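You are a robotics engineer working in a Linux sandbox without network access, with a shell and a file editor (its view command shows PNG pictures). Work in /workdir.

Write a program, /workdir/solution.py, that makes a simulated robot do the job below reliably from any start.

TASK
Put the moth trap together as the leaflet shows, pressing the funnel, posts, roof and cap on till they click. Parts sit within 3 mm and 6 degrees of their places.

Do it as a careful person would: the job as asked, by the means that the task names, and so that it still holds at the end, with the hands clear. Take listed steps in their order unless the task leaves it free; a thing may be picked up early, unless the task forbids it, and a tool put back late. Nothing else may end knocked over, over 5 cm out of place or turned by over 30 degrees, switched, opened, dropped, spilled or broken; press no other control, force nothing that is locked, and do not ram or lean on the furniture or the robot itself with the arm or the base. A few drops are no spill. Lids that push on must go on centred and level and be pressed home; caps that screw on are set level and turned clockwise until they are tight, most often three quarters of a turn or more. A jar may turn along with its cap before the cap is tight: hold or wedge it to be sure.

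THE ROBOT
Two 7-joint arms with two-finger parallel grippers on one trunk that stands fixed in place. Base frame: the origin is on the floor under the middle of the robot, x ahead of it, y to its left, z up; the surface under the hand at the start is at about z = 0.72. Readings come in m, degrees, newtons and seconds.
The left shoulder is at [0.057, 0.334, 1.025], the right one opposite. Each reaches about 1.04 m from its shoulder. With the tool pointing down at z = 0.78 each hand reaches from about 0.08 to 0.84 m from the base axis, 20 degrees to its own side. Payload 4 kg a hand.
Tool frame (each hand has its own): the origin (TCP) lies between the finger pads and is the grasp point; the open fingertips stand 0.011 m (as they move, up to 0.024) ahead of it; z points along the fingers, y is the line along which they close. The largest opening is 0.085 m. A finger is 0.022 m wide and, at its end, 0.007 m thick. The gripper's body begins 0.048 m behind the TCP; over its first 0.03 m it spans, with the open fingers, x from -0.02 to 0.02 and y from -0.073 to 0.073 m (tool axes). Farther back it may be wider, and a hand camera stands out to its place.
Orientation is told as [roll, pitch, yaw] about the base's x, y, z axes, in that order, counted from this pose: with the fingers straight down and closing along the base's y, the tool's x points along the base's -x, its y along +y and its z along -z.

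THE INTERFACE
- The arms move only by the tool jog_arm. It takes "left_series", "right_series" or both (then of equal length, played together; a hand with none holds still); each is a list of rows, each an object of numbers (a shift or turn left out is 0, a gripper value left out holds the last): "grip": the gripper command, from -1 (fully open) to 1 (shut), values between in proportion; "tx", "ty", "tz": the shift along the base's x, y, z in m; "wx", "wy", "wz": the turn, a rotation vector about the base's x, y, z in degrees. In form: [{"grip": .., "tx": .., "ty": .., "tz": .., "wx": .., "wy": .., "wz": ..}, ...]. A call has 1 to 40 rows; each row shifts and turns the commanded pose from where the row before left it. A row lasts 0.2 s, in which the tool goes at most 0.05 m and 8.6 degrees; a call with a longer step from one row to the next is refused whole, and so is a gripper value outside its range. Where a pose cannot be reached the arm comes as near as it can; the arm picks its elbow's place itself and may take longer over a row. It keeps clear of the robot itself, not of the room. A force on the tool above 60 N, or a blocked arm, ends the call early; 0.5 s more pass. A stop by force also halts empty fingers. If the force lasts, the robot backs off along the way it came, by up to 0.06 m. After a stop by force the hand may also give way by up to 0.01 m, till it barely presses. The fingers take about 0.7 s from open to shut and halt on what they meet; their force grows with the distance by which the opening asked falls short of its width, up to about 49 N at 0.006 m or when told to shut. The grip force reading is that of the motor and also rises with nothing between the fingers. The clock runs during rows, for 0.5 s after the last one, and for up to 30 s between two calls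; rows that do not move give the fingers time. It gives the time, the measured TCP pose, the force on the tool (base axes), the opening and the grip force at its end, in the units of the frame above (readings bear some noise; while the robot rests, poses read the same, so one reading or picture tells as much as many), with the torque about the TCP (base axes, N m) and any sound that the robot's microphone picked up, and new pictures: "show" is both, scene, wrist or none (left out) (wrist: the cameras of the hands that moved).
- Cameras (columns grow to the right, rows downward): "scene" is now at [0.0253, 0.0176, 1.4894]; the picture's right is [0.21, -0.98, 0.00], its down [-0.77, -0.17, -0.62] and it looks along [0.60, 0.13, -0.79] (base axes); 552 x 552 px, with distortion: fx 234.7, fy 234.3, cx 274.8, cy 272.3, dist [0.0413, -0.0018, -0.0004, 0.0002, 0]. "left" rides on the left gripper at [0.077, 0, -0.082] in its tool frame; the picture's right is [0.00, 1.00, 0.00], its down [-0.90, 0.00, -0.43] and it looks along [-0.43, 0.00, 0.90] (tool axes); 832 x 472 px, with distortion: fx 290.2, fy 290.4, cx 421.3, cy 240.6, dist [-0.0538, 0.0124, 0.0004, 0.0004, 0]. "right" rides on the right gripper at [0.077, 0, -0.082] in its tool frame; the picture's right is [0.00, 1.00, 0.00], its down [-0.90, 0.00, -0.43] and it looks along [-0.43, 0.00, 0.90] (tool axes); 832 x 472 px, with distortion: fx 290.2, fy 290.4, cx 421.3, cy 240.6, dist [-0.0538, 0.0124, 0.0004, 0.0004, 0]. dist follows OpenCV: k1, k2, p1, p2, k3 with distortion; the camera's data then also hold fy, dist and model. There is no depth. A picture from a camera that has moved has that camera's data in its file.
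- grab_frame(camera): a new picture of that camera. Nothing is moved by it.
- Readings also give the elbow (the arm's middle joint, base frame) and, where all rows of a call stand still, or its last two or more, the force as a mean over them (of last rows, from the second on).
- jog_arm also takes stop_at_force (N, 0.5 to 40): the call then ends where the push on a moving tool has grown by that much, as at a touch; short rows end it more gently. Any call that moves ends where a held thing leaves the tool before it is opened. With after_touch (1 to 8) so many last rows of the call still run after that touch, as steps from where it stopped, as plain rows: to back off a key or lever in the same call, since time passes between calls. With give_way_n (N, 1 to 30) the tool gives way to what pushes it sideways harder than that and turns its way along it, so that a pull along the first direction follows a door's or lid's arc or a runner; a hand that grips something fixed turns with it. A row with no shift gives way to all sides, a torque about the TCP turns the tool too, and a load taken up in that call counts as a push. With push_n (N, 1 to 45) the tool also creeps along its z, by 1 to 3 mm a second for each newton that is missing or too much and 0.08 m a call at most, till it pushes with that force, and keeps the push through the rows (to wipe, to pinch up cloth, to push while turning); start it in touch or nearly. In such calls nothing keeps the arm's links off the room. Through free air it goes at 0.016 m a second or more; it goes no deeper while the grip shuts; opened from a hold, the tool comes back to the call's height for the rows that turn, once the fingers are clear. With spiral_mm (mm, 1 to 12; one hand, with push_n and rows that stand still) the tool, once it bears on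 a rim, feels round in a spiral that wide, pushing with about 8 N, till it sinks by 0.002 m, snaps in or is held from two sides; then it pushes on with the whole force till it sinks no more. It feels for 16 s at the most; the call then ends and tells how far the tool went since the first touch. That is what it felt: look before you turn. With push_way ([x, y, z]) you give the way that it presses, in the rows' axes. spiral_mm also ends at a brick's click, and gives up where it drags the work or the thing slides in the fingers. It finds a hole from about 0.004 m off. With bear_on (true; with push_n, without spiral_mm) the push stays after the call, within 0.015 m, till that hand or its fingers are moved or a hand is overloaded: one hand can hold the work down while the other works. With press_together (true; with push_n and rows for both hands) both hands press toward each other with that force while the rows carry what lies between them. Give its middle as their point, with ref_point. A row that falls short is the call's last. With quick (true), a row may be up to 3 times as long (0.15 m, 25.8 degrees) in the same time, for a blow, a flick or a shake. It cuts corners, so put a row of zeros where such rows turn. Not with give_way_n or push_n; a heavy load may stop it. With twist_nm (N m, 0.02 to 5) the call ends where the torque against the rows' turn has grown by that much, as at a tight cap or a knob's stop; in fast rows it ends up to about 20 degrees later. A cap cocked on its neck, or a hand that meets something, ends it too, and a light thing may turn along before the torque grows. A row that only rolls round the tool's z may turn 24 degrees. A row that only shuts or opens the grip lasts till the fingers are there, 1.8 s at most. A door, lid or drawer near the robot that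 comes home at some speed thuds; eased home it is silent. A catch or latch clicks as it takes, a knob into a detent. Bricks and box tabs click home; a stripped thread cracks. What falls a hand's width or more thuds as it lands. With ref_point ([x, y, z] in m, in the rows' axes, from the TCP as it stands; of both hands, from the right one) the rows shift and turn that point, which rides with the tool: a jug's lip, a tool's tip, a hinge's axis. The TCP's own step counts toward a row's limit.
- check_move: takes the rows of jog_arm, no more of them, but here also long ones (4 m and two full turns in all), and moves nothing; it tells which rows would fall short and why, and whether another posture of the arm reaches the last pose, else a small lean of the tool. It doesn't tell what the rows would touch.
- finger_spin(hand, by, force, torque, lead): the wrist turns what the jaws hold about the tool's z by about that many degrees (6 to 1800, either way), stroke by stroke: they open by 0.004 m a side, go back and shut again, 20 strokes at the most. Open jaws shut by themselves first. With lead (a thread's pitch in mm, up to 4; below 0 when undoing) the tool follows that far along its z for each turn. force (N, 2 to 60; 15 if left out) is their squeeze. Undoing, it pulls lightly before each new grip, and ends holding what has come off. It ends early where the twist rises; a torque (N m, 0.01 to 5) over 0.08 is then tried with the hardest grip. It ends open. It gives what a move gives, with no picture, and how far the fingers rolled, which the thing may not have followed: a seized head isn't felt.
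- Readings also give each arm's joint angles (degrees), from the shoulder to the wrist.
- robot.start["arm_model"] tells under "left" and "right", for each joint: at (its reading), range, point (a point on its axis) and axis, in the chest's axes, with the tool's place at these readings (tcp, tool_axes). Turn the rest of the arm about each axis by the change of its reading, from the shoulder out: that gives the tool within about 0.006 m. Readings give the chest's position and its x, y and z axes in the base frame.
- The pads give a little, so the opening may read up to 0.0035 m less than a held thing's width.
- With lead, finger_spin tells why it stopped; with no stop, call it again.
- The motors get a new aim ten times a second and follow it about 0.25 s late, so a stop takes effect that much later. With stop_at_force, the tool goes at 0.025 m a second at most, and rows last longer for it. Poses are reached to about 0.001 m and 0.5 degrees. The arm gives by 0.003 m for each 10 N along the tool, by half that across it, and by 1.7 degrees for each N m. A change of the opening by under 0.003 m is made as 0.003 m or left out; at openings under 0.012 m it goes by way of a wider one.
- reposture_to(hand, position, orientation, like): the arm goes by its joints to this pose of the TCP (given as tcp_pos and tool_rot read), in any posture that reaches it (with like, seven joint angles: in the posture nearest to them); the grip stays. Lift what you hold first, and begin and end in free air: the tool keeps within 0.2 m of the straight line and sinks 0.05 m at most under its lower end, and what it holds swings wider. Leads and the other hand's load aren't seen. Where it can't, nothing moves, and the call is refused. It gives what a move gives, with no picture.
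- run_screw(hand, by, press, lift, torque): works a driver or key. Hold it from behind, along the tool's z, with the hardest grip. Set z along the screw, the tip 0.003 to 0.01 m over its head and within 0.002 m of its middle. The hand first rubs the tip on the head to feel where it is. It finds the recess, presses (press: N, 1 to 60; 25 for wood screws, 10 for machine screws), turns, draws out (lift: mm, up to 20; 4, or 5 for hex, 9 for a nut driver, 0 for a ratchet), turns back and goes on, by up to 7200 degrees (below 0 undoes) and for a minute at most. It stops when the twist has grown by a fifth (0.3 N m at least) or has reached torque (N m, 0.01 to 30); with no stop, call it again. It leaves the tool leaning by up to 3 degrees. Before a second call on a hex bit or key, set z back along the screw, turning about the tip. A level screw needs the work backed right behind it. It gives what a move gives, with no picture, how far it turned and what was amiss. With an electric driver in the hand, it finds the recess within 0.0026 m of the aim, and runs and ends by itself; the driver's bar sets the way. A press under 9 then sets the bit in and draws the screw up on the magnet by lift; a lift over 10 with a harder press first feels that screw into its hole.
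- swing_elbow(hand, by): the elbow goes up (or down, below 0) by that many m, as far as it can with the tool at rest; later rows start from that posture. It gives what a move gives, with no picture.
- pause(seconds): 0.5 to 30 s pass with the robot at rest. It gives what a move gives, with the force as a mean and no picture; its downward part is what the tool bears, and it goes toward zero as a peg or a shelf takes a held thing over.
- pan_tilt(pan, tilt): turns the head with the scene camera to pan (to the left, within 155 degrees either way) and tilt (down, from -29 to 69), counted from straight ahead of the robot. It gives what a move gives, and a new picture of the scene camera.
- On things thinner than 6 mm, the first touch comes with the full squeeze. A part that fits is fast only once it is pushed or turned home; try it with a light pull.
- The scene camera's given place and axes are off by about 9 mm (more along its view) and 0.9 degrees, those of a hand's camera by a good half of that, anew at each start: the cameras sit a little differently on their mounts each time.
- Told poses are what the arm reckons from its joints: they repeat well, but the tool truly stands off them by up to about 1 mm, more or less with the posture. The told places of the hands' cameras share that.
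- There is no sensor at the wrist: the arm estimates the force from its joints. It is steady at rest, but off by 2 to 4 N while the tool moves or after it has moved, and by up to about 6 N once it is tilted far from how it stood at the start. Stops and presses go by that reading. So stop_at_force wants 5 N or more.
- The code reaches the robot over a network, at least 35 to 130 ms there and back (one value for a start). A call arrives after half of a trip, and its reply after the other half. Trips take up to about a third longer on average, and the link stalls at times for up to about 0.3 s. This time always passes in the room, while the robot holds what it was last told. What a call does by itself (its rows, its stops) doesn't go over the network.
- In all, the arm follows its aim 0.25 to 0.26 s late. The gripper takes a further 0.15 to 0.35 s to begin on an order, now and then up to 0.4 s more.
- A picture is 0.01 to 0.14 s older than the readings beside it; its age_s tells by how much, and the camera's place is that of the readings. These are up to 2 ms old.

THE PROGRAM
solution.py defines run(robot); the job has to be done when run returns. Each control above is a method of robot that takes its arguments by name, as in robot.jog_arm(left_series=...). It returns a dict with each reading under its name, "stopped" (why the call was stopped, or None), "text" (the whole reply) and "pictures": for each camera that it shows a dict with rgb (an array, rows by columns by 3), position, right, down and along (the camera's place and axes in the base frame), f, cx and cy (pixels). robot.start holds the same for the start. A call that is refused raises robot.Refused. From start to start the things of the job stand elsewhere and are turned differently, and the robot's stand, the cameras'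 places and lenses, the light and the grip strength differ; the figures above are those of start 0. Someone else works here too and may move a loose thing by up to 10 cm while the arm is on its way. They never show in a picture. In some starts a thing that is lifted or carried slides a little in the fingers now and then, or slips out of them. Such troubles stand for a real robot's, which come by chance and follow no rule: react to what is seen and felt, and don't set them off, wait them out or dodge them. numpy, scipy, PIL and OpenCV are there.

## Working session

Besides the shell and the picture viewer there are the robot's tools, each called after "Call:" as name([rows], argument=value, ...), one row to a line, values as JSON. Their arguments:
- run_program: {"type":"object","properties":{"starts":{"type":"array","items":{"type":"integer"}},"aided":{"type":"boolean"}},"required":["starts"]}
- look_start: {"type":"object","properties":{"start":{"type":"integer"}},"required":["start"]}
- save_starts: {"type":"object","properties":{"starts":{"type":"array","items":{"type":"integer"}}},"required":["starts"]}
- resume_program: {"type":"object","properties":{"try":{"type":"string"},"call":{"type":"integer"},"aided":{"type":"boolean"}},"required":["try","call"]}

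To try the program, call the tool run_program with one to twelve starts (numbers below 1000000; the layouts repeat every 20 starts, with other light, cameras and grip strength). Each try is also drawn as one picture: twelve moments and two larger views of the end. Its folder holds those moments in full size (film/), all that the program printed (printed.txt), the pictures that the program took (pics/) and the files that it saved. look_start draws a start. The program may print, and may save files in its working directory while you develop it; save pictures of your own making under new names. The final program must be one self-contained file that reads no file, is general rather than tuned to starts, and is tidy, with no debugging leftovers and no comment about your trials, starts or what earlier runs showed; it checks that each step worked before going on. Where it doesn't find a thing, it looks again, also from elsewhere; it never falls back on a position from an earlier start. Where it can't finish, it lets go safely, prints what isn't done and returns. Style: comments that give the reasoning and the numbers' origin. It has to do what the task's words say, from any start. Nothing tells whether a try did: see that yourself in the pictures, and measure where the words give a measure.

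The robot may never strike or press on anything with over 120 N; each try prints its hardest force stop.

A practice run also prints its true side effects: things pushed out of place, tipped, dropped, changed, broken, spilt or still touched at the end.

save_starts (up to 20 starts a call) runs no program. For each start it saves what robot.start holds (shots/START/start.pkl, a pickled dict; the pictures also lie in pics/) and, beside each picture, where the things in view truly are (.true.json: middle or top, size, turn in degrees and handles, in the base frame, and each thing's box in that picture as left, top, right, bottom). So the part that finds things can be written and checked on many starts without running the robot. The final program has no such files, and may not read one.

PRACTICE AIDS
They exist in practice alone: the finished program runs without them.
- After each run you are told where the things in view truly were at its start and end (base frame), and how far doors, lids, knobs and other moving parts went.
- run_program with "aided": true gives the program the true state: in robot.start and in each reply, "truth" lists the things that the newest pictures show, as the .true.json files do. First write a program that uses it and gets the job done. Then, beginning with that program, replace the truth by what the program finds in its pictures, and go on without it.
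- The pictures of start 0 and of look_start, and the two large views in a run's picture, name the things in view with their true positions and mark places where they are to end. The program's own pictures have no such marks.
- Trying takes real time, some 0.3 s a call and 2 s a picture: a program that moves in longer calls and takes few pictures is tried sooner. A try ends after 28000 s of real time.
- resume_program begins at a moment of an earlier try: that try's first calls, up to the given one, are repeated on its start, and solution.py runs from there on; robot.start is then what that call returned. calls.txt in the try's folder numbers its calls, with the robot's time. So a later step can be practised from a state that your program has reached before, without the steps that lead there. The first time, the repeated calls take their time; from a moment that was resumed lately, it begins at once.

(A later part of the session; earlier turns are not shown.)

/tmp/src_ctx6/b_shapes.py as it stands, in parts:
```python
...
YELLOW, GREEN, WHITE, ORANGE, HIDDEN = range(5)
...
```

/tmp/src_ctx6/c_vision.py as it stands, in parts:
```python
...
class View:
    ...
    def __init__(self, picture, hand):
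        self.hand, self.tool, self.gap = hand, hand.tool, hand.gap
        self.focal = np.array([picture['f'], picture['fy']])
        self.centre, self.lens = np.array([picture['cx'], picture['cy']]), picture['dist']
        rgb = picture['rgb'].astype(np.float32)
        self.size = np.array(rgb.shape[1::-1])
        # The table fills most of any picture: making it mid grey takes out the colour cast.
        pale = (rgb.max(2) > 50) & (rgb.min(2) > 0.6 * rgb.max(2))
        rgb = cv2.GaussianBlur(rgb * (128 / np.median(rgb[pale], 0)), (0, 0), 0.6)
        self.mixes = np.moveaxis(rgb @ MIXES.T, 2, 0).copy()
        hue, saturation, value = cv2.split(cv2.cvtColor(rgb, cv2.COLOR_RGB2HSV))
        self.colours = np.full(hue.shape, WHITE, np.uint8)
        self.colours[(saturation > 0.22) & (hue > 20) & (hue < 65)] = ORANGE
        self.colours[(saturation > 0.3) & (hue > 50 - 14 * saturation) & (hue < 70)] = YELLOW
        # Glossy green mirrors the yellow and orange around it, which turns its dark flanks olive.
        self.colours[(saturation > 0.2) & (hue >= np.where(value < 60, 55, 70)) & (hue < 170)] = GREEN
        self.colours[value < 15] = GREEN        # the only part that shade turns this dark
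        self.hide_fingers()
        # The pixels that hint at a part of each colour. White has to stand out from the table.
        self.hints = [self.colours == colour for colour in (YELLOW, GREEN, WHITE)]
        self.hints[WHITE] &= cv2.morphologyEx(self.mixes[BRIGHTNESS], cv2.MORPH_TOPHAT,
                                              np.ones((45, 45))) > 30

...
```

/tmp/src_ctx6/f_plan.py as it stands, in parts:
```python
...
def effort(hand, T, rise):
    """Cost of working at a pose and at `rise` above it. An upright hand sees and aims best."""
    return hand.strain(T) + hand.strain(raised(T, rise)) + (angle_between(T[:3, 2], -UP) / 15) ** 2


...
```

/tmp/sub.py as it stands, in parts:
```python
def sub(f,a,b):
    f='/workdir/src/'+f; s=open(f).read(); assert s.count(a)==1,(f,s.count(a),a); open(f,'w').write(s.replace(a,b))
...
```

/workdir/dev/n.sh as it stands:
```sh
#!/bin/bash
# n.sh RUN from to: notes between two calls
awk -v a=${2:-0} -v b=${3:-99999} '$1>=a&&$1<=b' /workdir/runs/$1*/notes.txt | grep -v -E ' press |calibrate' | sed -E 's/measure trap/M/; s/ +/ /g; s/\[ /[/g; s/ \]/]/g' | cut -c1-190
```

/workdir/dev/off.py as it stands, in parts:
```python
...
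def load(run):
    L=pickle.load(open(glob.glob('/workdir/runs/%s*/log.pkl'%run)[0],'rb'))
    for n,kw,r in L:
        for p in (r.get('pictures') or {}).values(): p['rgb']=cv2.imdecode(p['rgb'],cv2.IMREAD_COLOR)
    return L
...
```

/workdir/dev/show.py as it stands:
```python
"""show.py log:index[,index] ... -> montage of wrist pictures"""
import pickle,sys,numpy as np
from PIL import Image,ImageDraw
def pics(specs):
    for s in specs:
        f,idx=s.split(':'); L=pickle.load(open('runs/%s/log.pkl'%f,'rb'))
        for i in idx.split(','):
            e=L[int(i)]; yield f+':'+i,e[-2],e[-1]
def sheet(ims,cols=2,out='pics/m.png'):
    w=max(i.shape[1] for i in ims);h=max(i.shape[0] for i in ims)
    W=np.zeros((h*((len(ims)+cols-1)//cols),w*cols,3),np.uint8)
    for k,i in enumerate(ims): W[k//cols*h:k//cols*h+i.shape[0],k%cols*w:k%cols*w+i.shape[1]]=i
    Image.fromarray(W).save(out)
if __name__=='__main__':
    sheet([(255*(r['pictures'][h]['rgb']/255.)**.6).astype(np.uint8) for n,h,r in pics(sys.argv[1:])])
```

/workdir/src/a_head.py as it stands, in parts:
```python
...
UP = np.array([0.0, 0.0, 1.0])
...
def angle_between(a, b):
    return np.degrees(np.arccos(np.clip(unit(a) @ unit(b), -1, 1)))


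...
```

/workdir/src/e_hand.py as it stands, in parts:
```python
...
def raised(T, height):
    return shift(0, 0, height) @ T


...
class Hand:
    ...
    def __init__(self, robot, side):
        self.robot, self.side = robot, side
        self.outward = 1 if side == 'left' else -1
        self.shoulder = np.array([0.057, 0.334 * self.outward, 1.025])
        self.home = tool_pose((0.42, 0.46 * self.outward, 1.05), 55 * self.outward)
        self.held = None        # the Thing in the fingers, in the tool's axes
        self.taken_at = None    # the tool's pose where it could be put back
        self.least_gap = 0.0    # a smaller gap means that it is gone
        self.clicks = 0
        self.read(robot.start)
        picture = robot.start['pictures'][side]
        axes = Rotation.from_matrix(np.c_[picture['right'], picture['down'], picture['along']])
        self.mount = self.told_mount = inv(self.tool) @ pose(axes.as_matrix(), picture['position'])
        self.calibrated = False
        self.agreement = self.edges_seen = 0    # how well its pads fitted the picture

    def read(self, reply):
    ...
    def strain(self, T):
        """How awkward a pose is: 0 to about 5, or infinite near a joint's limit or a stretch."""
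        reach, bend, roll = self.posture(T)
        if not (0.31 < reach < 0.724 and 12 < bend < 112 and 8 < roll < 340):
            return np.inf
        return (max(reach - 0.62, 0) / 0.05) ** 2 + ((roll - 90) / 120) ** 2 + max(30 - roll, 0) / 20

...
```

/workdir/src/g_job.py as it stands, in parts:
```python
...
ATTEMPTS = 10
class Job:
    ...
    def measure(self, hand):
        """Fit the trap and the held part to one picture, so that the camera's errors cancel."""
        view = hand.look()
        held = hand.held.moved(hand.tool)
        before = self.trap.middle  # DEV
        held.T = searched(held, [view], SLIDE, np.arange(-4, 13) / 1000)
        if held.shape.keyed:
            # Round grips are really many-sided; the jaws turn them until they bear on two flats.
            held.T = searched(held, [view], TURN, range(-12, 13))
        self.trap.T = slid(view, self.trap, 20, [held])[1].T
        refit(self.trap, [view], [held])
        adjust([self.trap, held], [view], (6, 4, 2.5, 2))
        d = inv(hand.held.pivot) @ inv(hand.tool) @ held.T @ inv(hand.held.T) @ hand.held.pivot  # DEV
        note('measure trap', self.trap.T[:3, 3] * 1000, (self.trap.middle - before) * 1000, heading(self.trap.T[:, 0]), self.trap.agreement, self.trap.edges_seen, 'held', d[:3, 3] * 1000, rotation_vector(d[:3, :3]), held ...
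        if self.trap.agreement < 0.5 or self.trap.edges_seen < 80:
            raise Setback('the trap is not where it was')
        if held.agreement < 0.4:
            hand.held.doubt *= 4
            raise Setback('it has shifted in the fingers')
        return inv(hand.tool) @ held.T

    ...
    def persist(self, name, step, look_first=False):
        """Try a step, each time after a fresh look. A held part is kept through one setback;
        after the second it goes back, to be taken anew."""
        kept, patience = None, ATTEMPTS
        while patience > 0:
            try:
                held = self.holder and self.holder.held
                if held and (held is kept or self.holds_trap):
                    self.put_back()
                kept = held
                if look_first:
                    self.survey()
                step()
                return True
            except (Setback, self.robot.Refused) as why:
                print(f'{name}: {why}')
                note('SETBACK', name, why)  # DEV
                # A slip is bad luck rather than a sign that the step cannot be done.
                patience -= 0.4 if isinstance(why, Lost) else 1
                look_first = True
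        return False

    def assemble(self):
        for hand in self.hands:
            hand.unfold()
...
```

```bash
cd /workdir && cat dev/off.py | head -60; cat dev/dbg.py; du -sh runs; df -h /workdir | tail -1
```

```text
"""offline helpers: exec the sources, make Views from logged replies, draw"""
import glob,pickle,json,sys,time
sys.path.insert(0,'/workdir/dev')
for f in sorted(glob.glob('/workdir/src/*.py')): exec(compile(open(f).read(),f,'exec'))
def note(*a): print(' '.join(str(np.round(x,2)) if isinstance(x,(float,np.ndarray,np.floating)) else str(x) for x in a))
from PIL import Image
from show import sheet
np.set_printoptions(precision=4,suppress=True,linewidth=200)
NOMINAL=pose(np.c_[[0,1,0],[-np.cos(.44454),0,-np.sin(.44454)],[-np.sin(.44454),0,np.cos(.44454)]],(.077,0,-.082))
class FakeHand:
    def __init__(s,side): s.side=side; s.mount=s.told_mount=NOMINAL.copy(); s.calibrated=False
    def view(s,r):
        h=s.side
        s.tool=pose(Rotation.from_euler('xyz',r[h+'_tool_rot'],degrees=True).as_matrix()@DOWNWARD,r[h+'_tcp_pos']); s.gap=r[h+'_finger_gap']
        v=View(r['pictures'][h],s); v.rgb=r['pictures'][h]['rgb']; v.truth=r.get('truth'); return v
NAMES={'trap bucket':BUCKET,'trap funnel':FUNNEL,'trap post':POST,'trap roof':ROOF,'lure cage':CAGE,'cage cap':CAP}
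def true_things(truth,name=None):
    return [Thing(NAMES[t['name']],shift(*t['centre'][:2],t['foot_top_z'][0])@turn(z=t['yaw']+90)) for t in truth if t['name'] in NAMES and name in(None,t['name'])]
def draw(v,things,box=None,sc=2,mask=True,gamma=.7):
    E=[Edges(v,t,[o for o in things if o is not t]) for t in things]
    if box is None: box=(0,0,832,472)
    elif box=='auto':
        A=np.concatenate([e.pixels for e in E]); box=np.r_[A.min(0)-15,A.max(0)+15].astype(int)
    rgb=(255*(v.rgb/255)**gamma).astype(np.uint8)
    if mask:
        m=(v.colours==HIDDEN).astype(np.uint8); rgb[(cv2.dilate(m,np.ones((3,3),np.uint8))-m)>0]=(0,120,255)
    im=np.array(Image.fromarray(rgb).crop(tuple(box)).resize((int((box[2]-box[0])*sc),int((box[3]-box[1])*sc)),Image.BICUBIC))
    for e in E:
        for p,m in zip(e.pixels,(e.misfit(2) if 'view' in vars(e) else e.misfit(v,2))):
            q=(p-box[:2]+.5)*sc-.5
            cv2.circle(im,tuple((q*16).astype(int)),int(8*max(sc,1.5)**.7),(255,0,255) if not np.isfinite(m) else (255,0,0) if abs(m)>1 else (0,0,255),-1,cv2.LINE_AA,4)
    return im
def desc(T): return '%s yaw %.2f tilt %s'%(T[:3,3]*1000,heading(T[:3,0]),swing(UP,T[:3,2])[:2].round(2))
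def load(run):
    L=pickle.load(open(glob.glob('/workdir/runs/%s*/log.pkl'%run)[0],'rb'))
    for n,kw,r in L:
        for p in (r.get('pictures') or {}).values(): p['rgb']=cv2.imdecode(p['rgb'],cv2.IMREAD_COLOR)
    return L
def shots(L):
    """(call index, side, reply with readings and the picture)"""
    last={}
    for i,(n,kw,r) in enumerate(L):
        if 'left_tcp_pos' in r: last=r
        if n=='grab_frame' and kw['camera']!='scene': yield i,kw['camera'],{**last,**r}


# ---- development wrapper (not part of the final program)
import pickle as _pickle, time as _time, traceback as _tb
np.set_printoptions(suppress=True,linewidth=200)
class _Robot:
    def __init__(s,r): s._r=r; s.start=r.start; s.Refused=r.Refused; s.log=[]; s.n=0; s._keep('start',{},r.start)
    def _keep(s,name,kw,reply):
        d=dict(reply)
        if d.get('pictures'): d['pictures']={c:{k:(cv2.imencode('.png',v)[1] if k=='rgb' else v) for k,v in p.items()} for c,p in d['pictures'].items()}
        s.log.append((name,kw,d))
    def __getattr__(s,name):
        def call(**kw):
            global LAST
            try: reply=getattr(s._r,name)(**kw)
            except s._r.Refused as e: s.log.append((name,kw,{'refused':str(e)})); raise
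            s._keep(name,kw,reply); LAST=reply; return reply
        return call
_run=run
def run(robot):
    global ROBOT
    ROBOT=r=_Robot(robot); t=_time.process_time()
    try: _run(r)
    except Exception: print(_tb.format_exc())
    finally:
        _pickle.dump(r.log,open('log.pkl','wb')); open('notes.txt','w').write('\n'.join(NOTES))
        print('calls',len(r.log),'cpu %.0f'%(_time.process_time()-t))
NOTES=[]
def note(*a): NOTES.append('%d '%len(ROBOT.log)+' '.join(str(np.round(x,2)) if isinstance(x,(float,np.ndarray,np.floating)) else str(x) for x in a))
6.6G	runs
/dev/vda        252G  8.5G   73G  11% /
```

```bash
cd /workdir && export OMP_NUM_THREADS=1 OPENBLAS_NUM_THREADS=1 && cat > /tmp/pale.py <<'E'
exec(open('/workdir/dev/off.py').read())
res=[]
for run in sorted(glob.glob('/workdir/runs/03[26]_*')):
    name=run.split('/')[-1]
    L=pickle.load(open(run+'/log.pkl','rb'))
    for i,(n,kw,r) in enumerate(L):
        if n!='grab_frame': continue
        rgb0=cv2.imdecode(r['pictures'][kw['camera']]['rgb'],cv2.IMREAD_COLOR)
        rgb=rgb0.astype(np.float32)
        pale = (rgb.max(2) > 50) & (rgb.min(2) > 0.6 * rgb.max(2))
        rgb = cv2.GaussianBlur(rgb * (128 / np.median(rgb[pale], 0)), (0, 0), 0.6)
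        hue, saturation, value = cv2.split(cv2.cvtColor(rgb, cv2.COLOR_RGB2HSV))
        old=(saturation > 0.2) & (hue >= np.where(value < 60, 55, 70)) & (hue < 170)|(value<15)
        new=(saturation>0.12)&(hue>110)&(hue<175)&(value>100)&~old
        im=rgb0.copy(); im[new]=(255,0,255)
        res.append((int(new.sum()),name,i,cv2.imencode('.png',im)[1]))
res.sort(key=lambda x:-x[0])
seen={};out=[]
for c,n,i,im in res:
    if seen.get(n,0)<1:
        seen[n]=seen.get(n,0)+1; print(c,n,i); out.append(cv2.resize(cv2.imdecode(im,1),None,fx=.6,fy=.6,interpolation=cv2.INTER_AREA))
sheet(out[:12],3)
E
python /tmp/pale.py
```

```text
16324 036_start115 270
9532 036_start110 267
2643 032_start104 379
2545 032_start102 177
1321 032_start103 244
1180 032_start105 258
1094 032_start110 326
913 036_start116 307
843 036_start120 239
828 036_start114 196
760 032_start106 241
725 036_start117 301
683 036_start113 269
673 032_start112 216
669 036_start121 214
613 032_start113 259
558 032_start111 271
503 036_start119 71
491 032_start108 242
460 032_start109 319
428 036_start118 241
334 032_start107 204
```

View /workdir/pics/m.png

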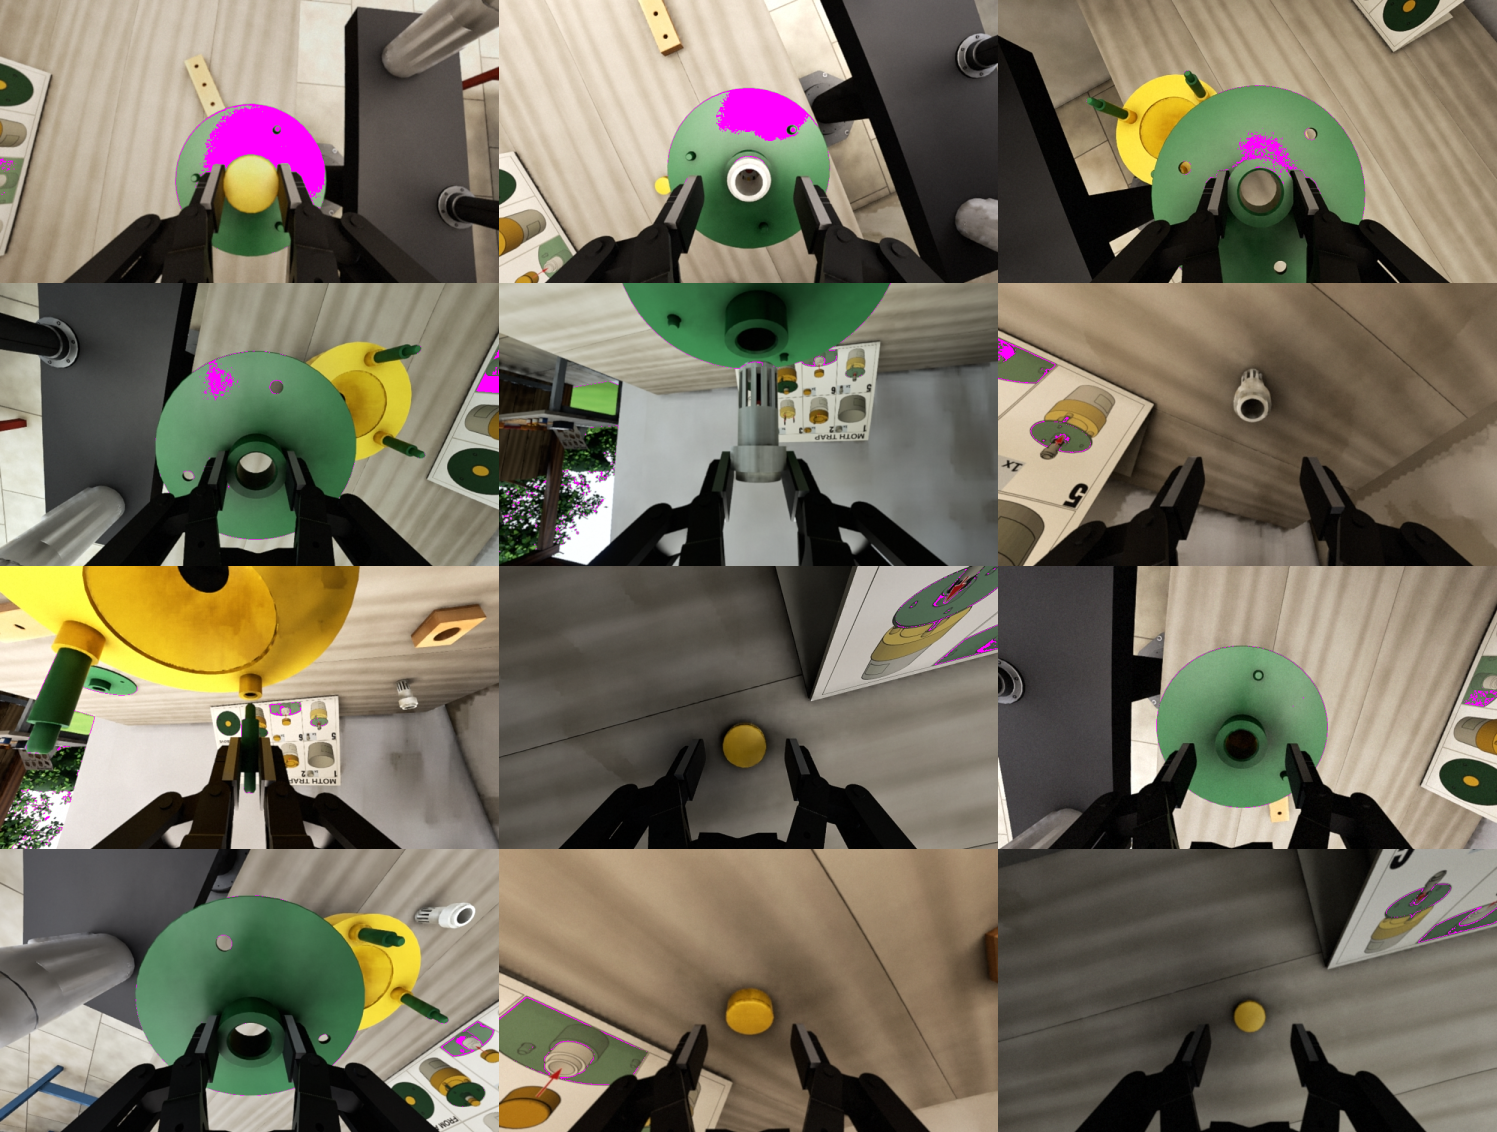

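```bash
cd /workdir && cp -r src /tmp/src_ctx7 && cat > /tmp/e.py <<'E'
exec(open('/workdir/dev/sub.py').read())
sub('c_vision.py',"""        self.colours[value < 15] = GREEN  ""","""        self.colours[(saturation > 0.12) & (hue > 110) & (hue < 175) & (value > 100)] = GREEN     # glare
        self.colours[value < 15] = GREEN  """)
sub('g_job.py',"self.trap.edges_seen < 80","self.trap.edges_seen < 45")
sub('e_hand.py',"""        self.clicks = 0
        self.read""","""        self.clicks = 0
        self.failed_at = []     # the tool's poses at which the present step went wrong
        self.read""")
sub('f_plan.py','''    """Cost of working at a pose and at `rise` above it. An upright hand sees and aims best."""
    return hand.strain(T) + hand.strain(raised(T, rise)) + (angle_between(T[:3, 2], -UP) / 15) ** 2
''','''    """Cost of working at a pose and at `rise` above it. An upright hand sees and aims best. Where
    the step has gone wrong before, it is better tried from another side."""
    failures = sum(norm(T[:3, 3] - other[:3, 3]) < 0.1 and norm(T[:3, :3] - other[:3, :3]) < 0.9
                   for other in hand.failed_at)         # turned by less than 37 degrees
    return (hand.strain(T) + hand.strain(raised(T, rise)) + 3 * failures
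            + (angle_between(T[:3, 2], -UP) / 15) ** 2)
''')
sub('g_job.py',"""        kept, patience = None, ATTEMPTS
        while patience > 0:
""","""        kept, patience = None, ATTEMPTS
        for hand in self.hands:
            hand.failed_at = []
        while patience > 0:
""")
sub('g_job.py',"""                patience -= 0.4 if isinstance(why, Lost) else 1
                look_first = True
""","""                patience -= 0.4 if isinstance(why, Lost) else 1
                if not isinstance(why, Lost):
                    for hand in self.hands:
                        hand.failed_at.append(hand.tool)
                look_first = True
""")
E
python /tmp/e.py && dev/build.sh
```

```text
1684 solution.py
```

Call:
run_program(starts=[115,122,123,124,125,126,127,128,129,130,131,132])

```text
start 115: the program ran to its end; ended at 414 s after 273 calls; force stops 0; side effects: none; picture: runs/037_start115/film.png
truly, at the start (base frame, m): trap bucket middle [0.695, -0.089, 0.77], turned -107.0 degrees; lure cage middle [0.681, 0.442, 0.756], turned -54.0 degrees; trap funnel middle [0.552, 0.118, 0.754], turned -79.0 degrees; trap post middle [0.489, -0.182, 0.758], turned -61.0 degrees; trap post middle [0.513, -0.225, 0.758], turned -61.0 degrees; trap post middle [0.537, -0.269, 0.758], turned -61.0 degrees; trap roof middle [0.752, -0.357, 0.733], turned -80.0 degrees; cage cap middle [0.832, 0.041, 0.728], turned -142.0 degrees; post rack middle [0.513, -0.225, 0.73], turned -61.0 degrees
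truly, at the end (base frame, m): trap bucket middle [0.4, -0.05, 0.77], turned -108.0 degrees; lure cage middle [0.4, -0.051, 0.924], turned -118.0 degrees; trap funnel middle [0.4, -0.05, 0.845], turned -75.0 degrees; trap post middle [0.385, -0.107, 0.897], turned -16.0 degrees; trap post middle [0.358, -0.009, 0.897], turned -30.0 degrees; trap roof middle [0.4, -0.05, 0.928], turned -75.0 degrees; cage cap middle [0.4, -0.051, 0.962], turned 158.0 degrees; post rack middle [0.513, -0.225, 0.73], turned -61.0 degrees; cage stand middle [0.64, 0.33, 0.733], turned -90.0 degrees
The moth trap is put together.
calls 274 cpu 32

start 122: the program ran to its end; ended at 372 s after 243 calls; force stops 0; side effects: none; picture: runs/037_start122/film.png
truly, at the start (base frame, m): trap bucket middle [0.456, 0.029, 0.77], turned 160.0 degrees; lure cage middle [0.785, 0.421, 0.756], turned 72.0 degrees; trap funnel middle [0.492, 0.249, 0.754], turned -8.0 degrees; trap post middle [0.508, -0.163, 0.758], turned -71.0 degrees; trap post middle [0.524, -0.21, 0.758], turned -71.0 degrees; trap post middle [0.54, -0.258, 0.758], turned -71.0 degrees; trap roof middle [0.725, -0.233, 0.733], turned 71.0 degrees; cage cap middle [0.635, 0.479, 0.728], turned -21.0 degrees; post rack middle [0.524, -0.21, 0.73], turned -71.0 degrees; cage stand middle [0.54, 0.43, 0.733], turned -90.0 degrees
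truly, at the end (base frame, m): trap bucket middle [0.456, 0.029, 0.77], turned 160.0 degrees; lure cage middle [0.455, 0.029, 0.924], turned -21.0 degrees; trap funnel middle [0.456, 0.029, 0.845], turned 0.0 degrees; trap post middle [0.507, 0.0, 0.897], turned -56.0 degrees; trap post middle [0.455, 0.088, 0.897], turned -40.0 degrees; trap post middle [0.405, 0.0, 0.897], turned -40.0 degrees; trap roof middle [0.456, 0.029, 0.928], turned 120.0 degrees; cage cap middle [0.455, 0.029, 0.962], turned -66.0 degrees; cage stand middle [0.54, 0.43, 0.733], turned -90.0 degrees; post rack middle [0.524, -0.21, 0.73], turned -71.0 degrees
The moth trap is put together.
calls 244 cpu 35

start 123: the program ran to its end; ended at 379 s after 251 calls; force stops 0; side effects: none; picture: runs/037_start123/film.png
truly, at the start (base frame, m): trap bucket middle [0.428, -0.123, 0.77], turned 108.0 degrees; lure cage middle [0.664, -0.001, 0.756], turned 171.0 degrees; trap funnel middle [0.567, 0.153, 0.754], turned 93.0 degrees; trap post middle [0.43, -0.298, 0.758], turned -74.0 degrees; trap post middle [0.444, -0.347, 0.758], turned -74.0 degrees; trap post middle [0.457, -0.395, 0.758], turned -74.0 degrees; trap roof middle [0.676, -0.326, 0.733], turned -90.0 degrees; cage cap middle [0.425, 0.016, 0.728], turned -180.0 degrees; post rack middle [0.444, -0.347, 0.73], turned -74.0 degrees; cage stand middle [0.54, 0.28, 0.733], turned -90.0 degrees
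truly, at the end (base frame, m): trap bucket middle [0.427, -0.122, 0.77], turned 108.0 degrees; lure cage middle [0.427, -0.122, 0.924], turned 131.0 degrees; trap funnel middle [0.427, -0.122, 0.845], turned 45.0 degrees; trap post middle [0.386, -0.08, 0.897], turned -90.0 degrees; trap post middle [0.485, -0.107, 0.897], turned -45.0 degrees; trap post middle [0.412, -0.179, 0.897], turned -30.0 degrees; trap roof middle [0.427, -0.122, 0.928], turned -75.0 degrees; cage cap middle [0.427, -0.122, 0.962], turned 180.0 degrees; post rack middle [0.444, -0.347, 0.73], turned -74.0 degrees; cage stand middle [0.54, 0.28, 0.733], turned -90.0 degrees
The moth trap is put together.
calls 252 cpu 38

start 124: the program ran to its end; ended at 425 s after 285 calls; force stops 0; side effects: none; picture: runs/037_start124/film.png
truly, at the start (base frame, m): trap bucket middle [0.693, 0.06, 0.77], turned -173.0 degrees; lure cage middle [0.772, 0.485, 0.756], turned -168.0 degrees; trap funnel middle [0.688, 0.258, 0.754], turned 4.0 degrees; trap post middle [0.647, -0.085, 0.758], turned -106.0 degrees; trap post middle [0.634, -0.133, 0.758], turned -106.0 degrees; trap post middle [0.621, -0.181, 0.758], turned -106.0 degrees; trap roof middle [0.879, -0.245, 0.733], turned 6.0 degrees; cage cap middle [0.585, 0.451, 0.728], turned -155.0 degrees; post rack middle [0.634, -0.133, 0.73], turned -106.0 degrees
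truly, at the end (base frame, m): trap bucket middle [0.468, 0.001, 0.77], turned -175.0 degrees; lure cage middle [0.467, 0.0, 0.924], turned 70.0 degrees; trap funnel middle [0.468, 0.001, 0.845], turned -76.0 degrees; trap post middle [0.426, 0.043, 0.897], turned -91.0 degrees; trap post middle [0.525, 0.015, 0.897], turned -91.0 degrees; trap post middle [0.452, -0.056, 0.897], turned -91.0 degrees; trap roof middle [0.468, 0.001, 0.928], turned 45.0 degrees; cage cap middle [0.467, 0.0, 0.962], turned 144.0 degrees; cage stand middle [0.69, 0.48, 0.733], turned -90.0 degrees
The moth trap is put together.
calls 286 cpu 34

start 125: the program ran to its end; ended at 426 s after 265 calls; force stops 0; side effects: none; picture: runs/037_start125/film.png
truly, at the start (base frame, m): trap bucket middle [0.586, -0.123, 0.77], turned 94.0 degrees; lure cage middle [0.734, 0.29, 0.756], turned -145.0 degrees; trap funnel middle [0.586, 0.128, 0.754], turned -88.0 degrees; trap post middle [0.416, -0.172, 0.758], turned -112.0 degrees; trap post middle [0.397, -0.218, 0.758], turned -112.0 degrees; trap post middle [0.379, -0.265, 0.758], turned -112.0 degrees; trap roof middle [0.643, -0.424, 0.733], turned -172.0 degrees; cage cap middle [0.368, -0.013, 0.728], turned -2.0 degrees; post rack middle [0.397, -0.218, 0.73], turned -112.0 degrees; cage stand middle [0.54, 0.28, 0.733], turned -90.0 degrees
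truly, at the end (base frame, m): trap bucket middle [0.381, 0.129, 0.77], turned 112.0 degrees; lure cage middle [0.38, 0.129, 0.924], turned -139.0 degrees; trap funnel middle [0.381, 0.129, 0.845], turned -55.0 degrees; trap post middle [0.386, 0.07, 0.897], turned -78.0 degrees; trap post middle [0.327, 0.154, 0.897], turned -47.0 degrees; trap roof middle [0.381, 0.129, 0.928], turned -55.0 degrees; cage cap middle [0.38, 0.129, 0.962], turned 2.0 degrees; cage stand middle [0.54, 0.28, 0.733], turned -90.0 degrees; post rack middle [0.397, -0.218, 0.73], turned -112.0 degrees
The moth trap is put together.
calls 266 cpu 35

start 126: the program ran to its end; ended at 482 s after 289 calls; force stops 0; side effects: none; picture: runs/037_start126/film.png
truly, at the start (base frame, m): trap bucket middle [0.499, 0.044, 0.77], turned 96.0 degrees; lure cage middle [0.647, 0.3, 0.756], turned -156.0 degrees; trap funnel middle [0.424, 0.302, 0.754], turned 163.0 degrees; trap post middle [0.58, -0.086, 0.758], turned -85.0 degrees; trap post middle [0.584, -0.136, 0.758], turned -85.0 degrees; trap post middle [0.589, -0.186, 0.758], turned -85.0 degrees; trap roof middle [0.842, -0.191, 0.733], turned 177.0 degrees; cage cap middle [0.721, 0.388, 0.728], turned -26.0 degrees; cage stand middle [0.54, 0.48, 0.733], turned -90.0 degrees; post rack middle [0.584, -0.136, 0.73], turned -85.0 degrees
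truly, at the end (base frame, m): trap bucket middle [0.497, 0.042, 0.77], turned 95.0 degrees; lure cage middle [0.497, 0.042, 0.924], turned 175.0 degrees; trap funnel middle [0.497, 0.042, 0.845], turned 122.0 degrees; trap post middle [0.447, 0.011, 0.897], turned -38.0 degrees; trap post middle [0.549, 0.014, 0.897], turned -73.0 degrees; trap post middle [0.496, 0.101, 0.897], turned -54.0 degrees; trap roof middle [0.497, 0.042, 0.928], turned 121.0 degrees; cage cap middle [0.497, 0.042, 0.962], turned -25.0 degrees; cage stand middle [0.54, 0.48, 0.733], turned -90.0 degrees
roof: it is not where it was
The moth trap is put together.
calls 290 cpu 58

start 127: the program ran to its end; ended at 498 s after 295 calls; force stops 0; side effects: none; picture: runs/037_start127/film.png
truly, at the start (base frame, m): trap bucket middle [0.722, 0.054, 0.77], turned 145.0 degrees; lure cage middle [0.74, 0.303, 0.756], turned 128.0 degrees; trap funnel middle [0.445, 0.075, 0.754], turned 50.0 degrees; trap post middle [0.633, -0.3, 0.758], turned -79.0 degrees; trap post middle [0.643, -0.349, 0.758], turned -79.0 degrees; trap post middle [0.653, -0.398, 0.758], turned -79.0 degrees; trap roof middle [0.873, -0.393, 0.733], turned -7.0 degrees; cage cap middle [0.538, 0.317, 0.728], turned -130.0 degrees; post rack middle [0.643, -0.349, 0.73], turned -79.0 degrees
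truly, at the end (base frame, m): trap bucket middle [0.379, -0.12, 0.77], turned 123.0 degrees; lure cage middle [0.378, -0.121, 0.924], turned 40.0 degrees; trap funnel middle [0.379, -0.12, 0.845], turned 10.0 degrees; trap post middle [0.369, -0.062, 0.897], turned -38.0 degrees; trap post middle [0.434, -0.141, 0.897], turned -53.0 degrees; trap post middle [0.333, -0.158, 0.897], turned -53.0 degrees; trap roof middle [0.379, -0.12, 0.928], turned 10.0 degrees; cage cap middle [0.378, -0.121, 0.962], turned -151.0 degrees; post rack middle [0.643, -0.349, 0.73], turned -79.0 degrees; cage stand middle [0.64, 0.33, 0.733], turned -90.0 degrees
funnel: it is not where it was
The moth trap is put together.
calls 296 cpu 64

start 128: the program ran to its end; ended at 568 s after 327 calls; force stops 0; side effects: none; picture: runs/037_start128/film.png
truly, at the start (base frame, m): trap bucket middle [0.606, -0.063, 0.77], turned 14.0 degrees; lure cage middle [0.561, 0.128, 0.756], turned -147.0 degrees; trap funnel middle [0.718, 0.189, 0.754], turned -11.0 degrees; trap post middle [0.605, -0.231, 0.758], turned -94.0 degrees; trap post middle [0.601, -0.281, 0.758], turned -94.0 degrees; trap post middle [0.597, -0.331, 0.758], turned -94.0 degrees; trap roof middle [0.797, -0.309, 0.733], turned -91.0 degrees; cage cap middle [0.558, 0.249, 0.728], turned 143.0 degrees; post rack middle [0.601, -0.281, 0.73], turned -94.0 degrees
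truly, at the end (base frame, m): trap bucket middle [0.457, -0.008, 0.77], turned 17.0 degrees; lure cage middle [0.457, -0.008, 0.924], turned 131.0 degrees; trap funnel middle [0.457, -0.008, 0.845], turned -75.0 degrees; trap roof middle [0.457, -0.008, 0.928], turned -75.0 degrees; cage cap middle [0.457, -0.008, 0.962], turned -35.0 degrees; cage stand middle [0.64, 0.38, 0.733], turned -90.0 degrees; post rack middle [0.601, -0.281, 0.73], turned -95.0 degrees
cap: it slipped out of the fingers
The moth trap is put together.
calls 328 cpu 60

start 129: the program ran to its end; ended at 419 s after 267 calls; force stops 0; side effects: none; picture: runs/037_start129/film.png
truly, at the start (base frame, m): trap bucket middle [0.701, 0.124, 0.77], turned 30.0 degrees; lure cage middle [0.521, 0.279, 0.756], turned -170.0 degrees; trap funnel middle [0.736, 0.344, 0.754], turned 10.0 degrees; trap post middle [0.556, -0.079, 0.758], turned -112.0 degrees; trap post middle [0.537, -0.126, 0.758], turned -112.0 degrees; trap post middle [0.518, -0.172, 0.758], turned -112.0 degrees; trap roof middle [0.725, -0.197, 0.733], turned 148.0 degrees; cage cap middle [0.775, 0.485, 0.728], turned -119.0 degrees; post rack middle [0.537, -0.126, 0.73], turned -112.0 degrees
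truly, at the end (base frame, m): trap bucket middle [0.431, 0.039, 0.77], turned 10.0 degrees; lure cage middle [0.43, 0.039, 0.924], turned 157.0 degrees; trap funnel middle [0.431, 0.039, 0.845], turned -64.0 degrees; trap post middle [0.382, 0.072, 0.897], turned -56.0 degrees; trap post middle [0.426, -0.02, 0.897], turned -87.0 degrees; trap post middle [0.484, 0.065, 0.897], turned -88.0 degrees; trap roof middle [0.431, 0.039, 0.928], turned 176.0 degrees; cage cap middle [0.43, 0.039, 0.962], turned 132.0 degrees; cage stand middle [0.59, 0.48, 0.733], turned -90.0 degrees
The moth trap is put together.
calls 268 cpu 35

start 130: the program ran to its end; ended at 443 s after 285 calls; force stops 0; side effects: none; picture: runs/037_start130/film.png
truly, at the start (base frame, m): trap bucket middle [0.613, -0.169, 0.77], turned -8.0 degrees; lure cage middle [0.844, 0.338, 0.756], turned 100.0 degrees; trap funnel middle [0.686, 0.153, 0.754], turned 4.0 degrees; trap post middle [0.517, -0.291, 0.758], turned -91.0 degrees; trap post middle [0.516, -0.341, 0.758], turned -91.0 degrees; trap post middle [0.515, -0.391, 0.758], turned -91.0 degrees; trap roof middle [0.703, -0.427, 0.733], turned -129.0 degrees; cage cap middle [0.653, -0.018, 0.728], turned 92.0 degrees; post rack middle [0.516, -0.341, 0.73], turned -91.0 degrees; cage stand middle [0.64, 0.28, 0.733], turned -90.0 degrees
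truly, at the end (base frame, m): trap bucket middle [0.46, -0.007, 0.77], turned 16.0 degrees; lure cage middle [0.459, -0.008, 0.924], turned 3.0 degrees; trap funnel middle [0.46, -0.007, 0.845], turned -67.0 degrees; trap post middle [0.452, -0.066, 0.897], turned -53.0 degrees; trap post middle [0.514, 0.016, 0.897], turned -53.0 degrees; trap roof middle [0.46, -0.007, 0.928], turned -67.0 degrees; cage cap middle [0.459, -0.008, 0.962], turned 131.0 degrees; post rack middle [0.516, -0.341, 0.73], turned -91.0 degrees; cage stand middle [0.64, 0.28, 0.733], turned -90.0 degrees
The moth trap is put together.
calls 286 cpu 34

start 131: the program ran to its end; ended at 1139 s after 458 calls; force stops 0; side effects: none; picture: runs/037_start131/film.png
truly, at the start (base frame, m): trap bucket middle [0.669, 0.081, 0.77], turned -70.0 degrees; lure cage middle [0.53, 0.107, 0.756], turned -121.0 degrees; trap funnel middle [0.384, 0.147, 0.754], turned 167.0 degrees; trap post middle [0.443, -0.073, 0.758], turned -81.0 degrees; trap post middle [0.451, -0.123, 0.758], turned -81.0 degrees; trap post middle [0.459, -0.172, 0.758], turned -81.0 degrees; trap roof middle [0.638, -0.164, 0.733], turned 34.0 degrees; cage cap middle [0.806, 0.467, 0.728], turned 38.0 degrees; post rack middle [0.451, -0.123, 0.73], turned -81.0 degrees; cage stand middle [0.59, 0.38, 0.733], turned -90.0 degrees
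truly, at the end (base frame, m): trap bucket middle [0.667, 0.081, 0.77], turned -71.0 degrees; lure cage middle [0.667, 0.08, 0.924], turned -138.0 degrees; trap funnel middle [0.667, 0.081, 0.845], turned -167.0 degrees; trap post middle [0.71, 0.121, 0.897], turned 10.0 degrees; trap post middle [0.611, 0.098, 0.897], turned -67.0 degrees; trap post middle [0.681, 0.023, 0.897], turned -82.0 degrees; trap roof middle [0.667, 0.081, 0.928], turned 73.0 degrees; cage cap middle [0.667, 0.08, 0.962], turned 21.0 degrees; cage stand middle [0.59, 0.38, 0.733], turned -90.0 degrees
bucket: there is no room for the trap
bucket: there is no room for the trap
bucket: there is no room for the trap
bucket: there is no room for the trap
bucket: there is no room for the trap
bucket: there is no room for the trap
bucket: there is no room for the trap
bucket: there is no room for the trap
bucket: there is no room for the trap
bucket: there is no room for the trap
post 3: it is not where it was
The moth trap is put together.
calls 459 cpu 447

start 132: the program ran to its end; ended at 492 s after 296 calls; force stops 0; side effects: none; picture: runs/037_start132/film.png
truly, at the start (base frame, m): trap bucket middle [0.555, -0.086, 0.77], turned 32.0 degrees; lure cage middle [0.419, 0.316, 0.756], turned -82.0 degrees; trap funnel middle [0.445, 0.131, 0.754], turned -72.0 degrees; trap post middle [0.53, -0.267, 0.758], turned -113.0 degrees; trap post middle [0.51, -0.313, 0.758], turned -113.0 degrees; trap post middle [0.49, -0.359, 0.758], turned -113.0 degrees; trap roof middle [0.701, -0.399, 0.733], turned 4.0 degrees; cage cap middle [0.649, 0.312, 0.728], turned 75.0 degrees; post rack middle [0.51, -0.313, 0.73], turned -113.0 degrees; cage stand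 middle [0.54, 0.28, 0.733], turned -90.0 degrees
truly, at the end (base frame, m): trap bucket middle [0.386, -0.082, 0.77], turned 30.0 degrees; lure cage middle [0.386, -0.083, 0.924], turned -127.0 degrees; trap funnel middle [0.386, -0.082, 0.845], turned -134.0 degrees; trap post middle [0.429, -0.123, 0.897], turned -98.0 degrees; trap post middle [0.4, -0.025, 0.897], turned -66.0 degrees; trap post middle [0.33, -0.098, 0.897], turned -67.0 degrees; trap roof middle [0.386, -0.082, 0.928], turned 106.0 degrees; cage cap middle [0.386, -0.083, 0.962], turned 31.0 degrees; post rack middle [0.51, -0.313, 0.73], turned -113.0 degrees; cage stand middle [0.54, 0.28, 0.733], turned -90.0 degrees
funnel: it is not where it was
The moth trap is put together.
calls 297 cpu 69
```

```bash
cd /workdir && ls runs | tail -3 && dev/n.sh 037_start131 0 140 | cut -c1-220 | head -60
```

```text
037_start130
037_start131
037_start132
26 sits 1.43 1.0 0.02 50 clicked False
26 found trap [669.15 79.53 719.69] -0.07 0.96 next is on False
26 found roof [636.77 -163.87 734.14 1. 0.96 1651.37 0.]
26 found funnel [384.5 146.82 754.1 1. 0.88 1016. 0.]
26 found cap [807.72 464.55 728.69 1. 0.93 206.69 0.]
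26 found lure cage [530. 106.76 757.27 1. 0.85 459.51 0.]
26 found post 1 [442.46 -73.19 758.59 1. 0.85 210.34 0.] [458.3 -171.65 758.63 1. 0.8 202.24 0.] [450.32 -122.03 758.79 1. 0.82 175.63 0.]
26 SETBACK bucket there is no room for the trap
44 sits 10.34 1.72 0.04 51 clicked False
44 found trap [669.64 79.34 719.83] 0.05 0.96 next is on False
44 found roof [637.02 -164.33 733.58 1. 0.95 1105.32 0.]
44 found funnel [383.7 147.37 753.97 1. 0.83 435.53 0.]
44 found cap [808.1 464.62 728.01 1. 0.94 105.47 0.]
44 found lure cage [530.3 106.26 756.9 1. 0.83 270.65 0.]
44 found post 1 [442.82 -73. 758.71 1. 0.83 192.86 0.] [458.72 -171.16 758.24 1. 0.89 174.09 0.] [450.65 -122.15 758.66 1. 0.79 152.93 0.]
44 SETBACK bucket there is no room for the trap
62 sits 7.7 1.91 0.04 82 clicked False
62 found trap [669.34 79.51 719.31] 0.1 0.92 next is on False
62 found roof [635.78 -163.89 734.13 1. 0.96 1408.95 0.]
62 found funnel [384.23 146.39 754.79 1. 0.81 1065.72 0.]
62 found cap [808. 465.01 727.99 1. 0.94 105.47 0.]
62 found lure cage [529.8 106.54 757.14 1. 0.88 463.15 0.]
62 found post 1 [442.23 -73.36 758.87 1. 0.88 304.35 0.] [449.81 -122.68 758.77 1. 0.9 272.66 0.] [457.65 -172.25 758.7 1. 0.88 269.71 0.]
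62 SETBACK bucket there is no room for the trap
80 sits 5.0 2.94 0.02 49 clicked False
80 found trap [668.95 79.54 719.74] -0.17 0.96 next is on False
80 found roof [636.57 -163.69 734.48 1. 0.96 1634.33 0.]
80 found funnel [384.35 146.76 754.32 1. 0.88 1038.81 0.]
80 found cap [808.12 464.84 728.44 1. 0.95 164.53 0.]
80 found lure cage [529.84 106.63 757.43 1. 0.85 420.37 0.]
80 found post 1 [458.23 -171.5 758.82 1. 0.82 217.99 0.] [442.52 -72.98 758.75 1. 0.83 191.23 0.] [450.44 -122.13 758.85 1. 0.79 189.64 0.]
80 SETBACK bucket there is no room for the trap
98 sits 11.3 1.7 0.03 43 clicked False
98 found trap [669.87 79.26 719.72] -0.18 0.96 next is on False
98 found roof [636.79 -164.4 733.46 1. 0.95 1116. 0.]
98 found funnel [384.57 146.58 754.22 1. 0.79 384.4 0.]
98 found cap [808.37 465.87 727.63 1. 0.92 100.28 0.]
98 found lure cage [530.53 106.2 756.31 1. 0.81 256.39 0.]
98 found post 1 [442.81 -73.26 758.61 1. 0.85 208.8 0.] [458.56 -171.57 758.53 1. 0.87 162.54 0.] [450.55 -122.44 758.28 1. 0.83 159.72 0.]
98 SETBACK bucket there is no room for the trap
116 sits 8.02 3.93 0.05 103 clicked False
116 found trap [669.24 79.24 719.1] -0.16 0.91 next is on False
116 found roof [635.73 -164.15 733.9 1. 0.96 1402.2 0.]
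116 found funnel [384.13 146.42 754.53 1. 0.79 904.76 0.]
116 found cap [807.82 464.9 727.93 1. 0.96 113.58 0.]
116 found lure cage [529.86 106.51 756.72 1. 0.87 442.97 0.]
116 found post 1 [442.03 -73.46 758.52 1. 0.87 299.37 0.] [449.67 -122.89 758.52 1. 0.89 266.89 0.] [457.57 -172.44 758.42 1. 0.87 261.86 0.]
116 SETBACK bucket there is no room for the trap
134 sits 2.55 0.69 0.02 52 clicked False
134 found trap [669.2 79.54 719.58] -0.42 0.96 next is on False
134 found roof [636.79 -163.93 734.02 1. 0.96 1616.01 0.]
134 found funnel [384.39 146.65 753.95 1. 0.87 985.36 0.]
134 found cap [807.9 465.08 728.27 1. 0.95 164.53 0.]
134 found lure cage [529.94 106.6 757.16 1. 0.85 449.11 0.]
134 found post 1 [458.2 -171.73 758.45 1. 0.85 237.87 0.] [450.21 -122.1 758.61 1. 0.86 200.89 0.] [442.27 -73.24 758.28 1. 0.83 196.3 0.]
134 SETBACK bucket there is no room for the trap
```

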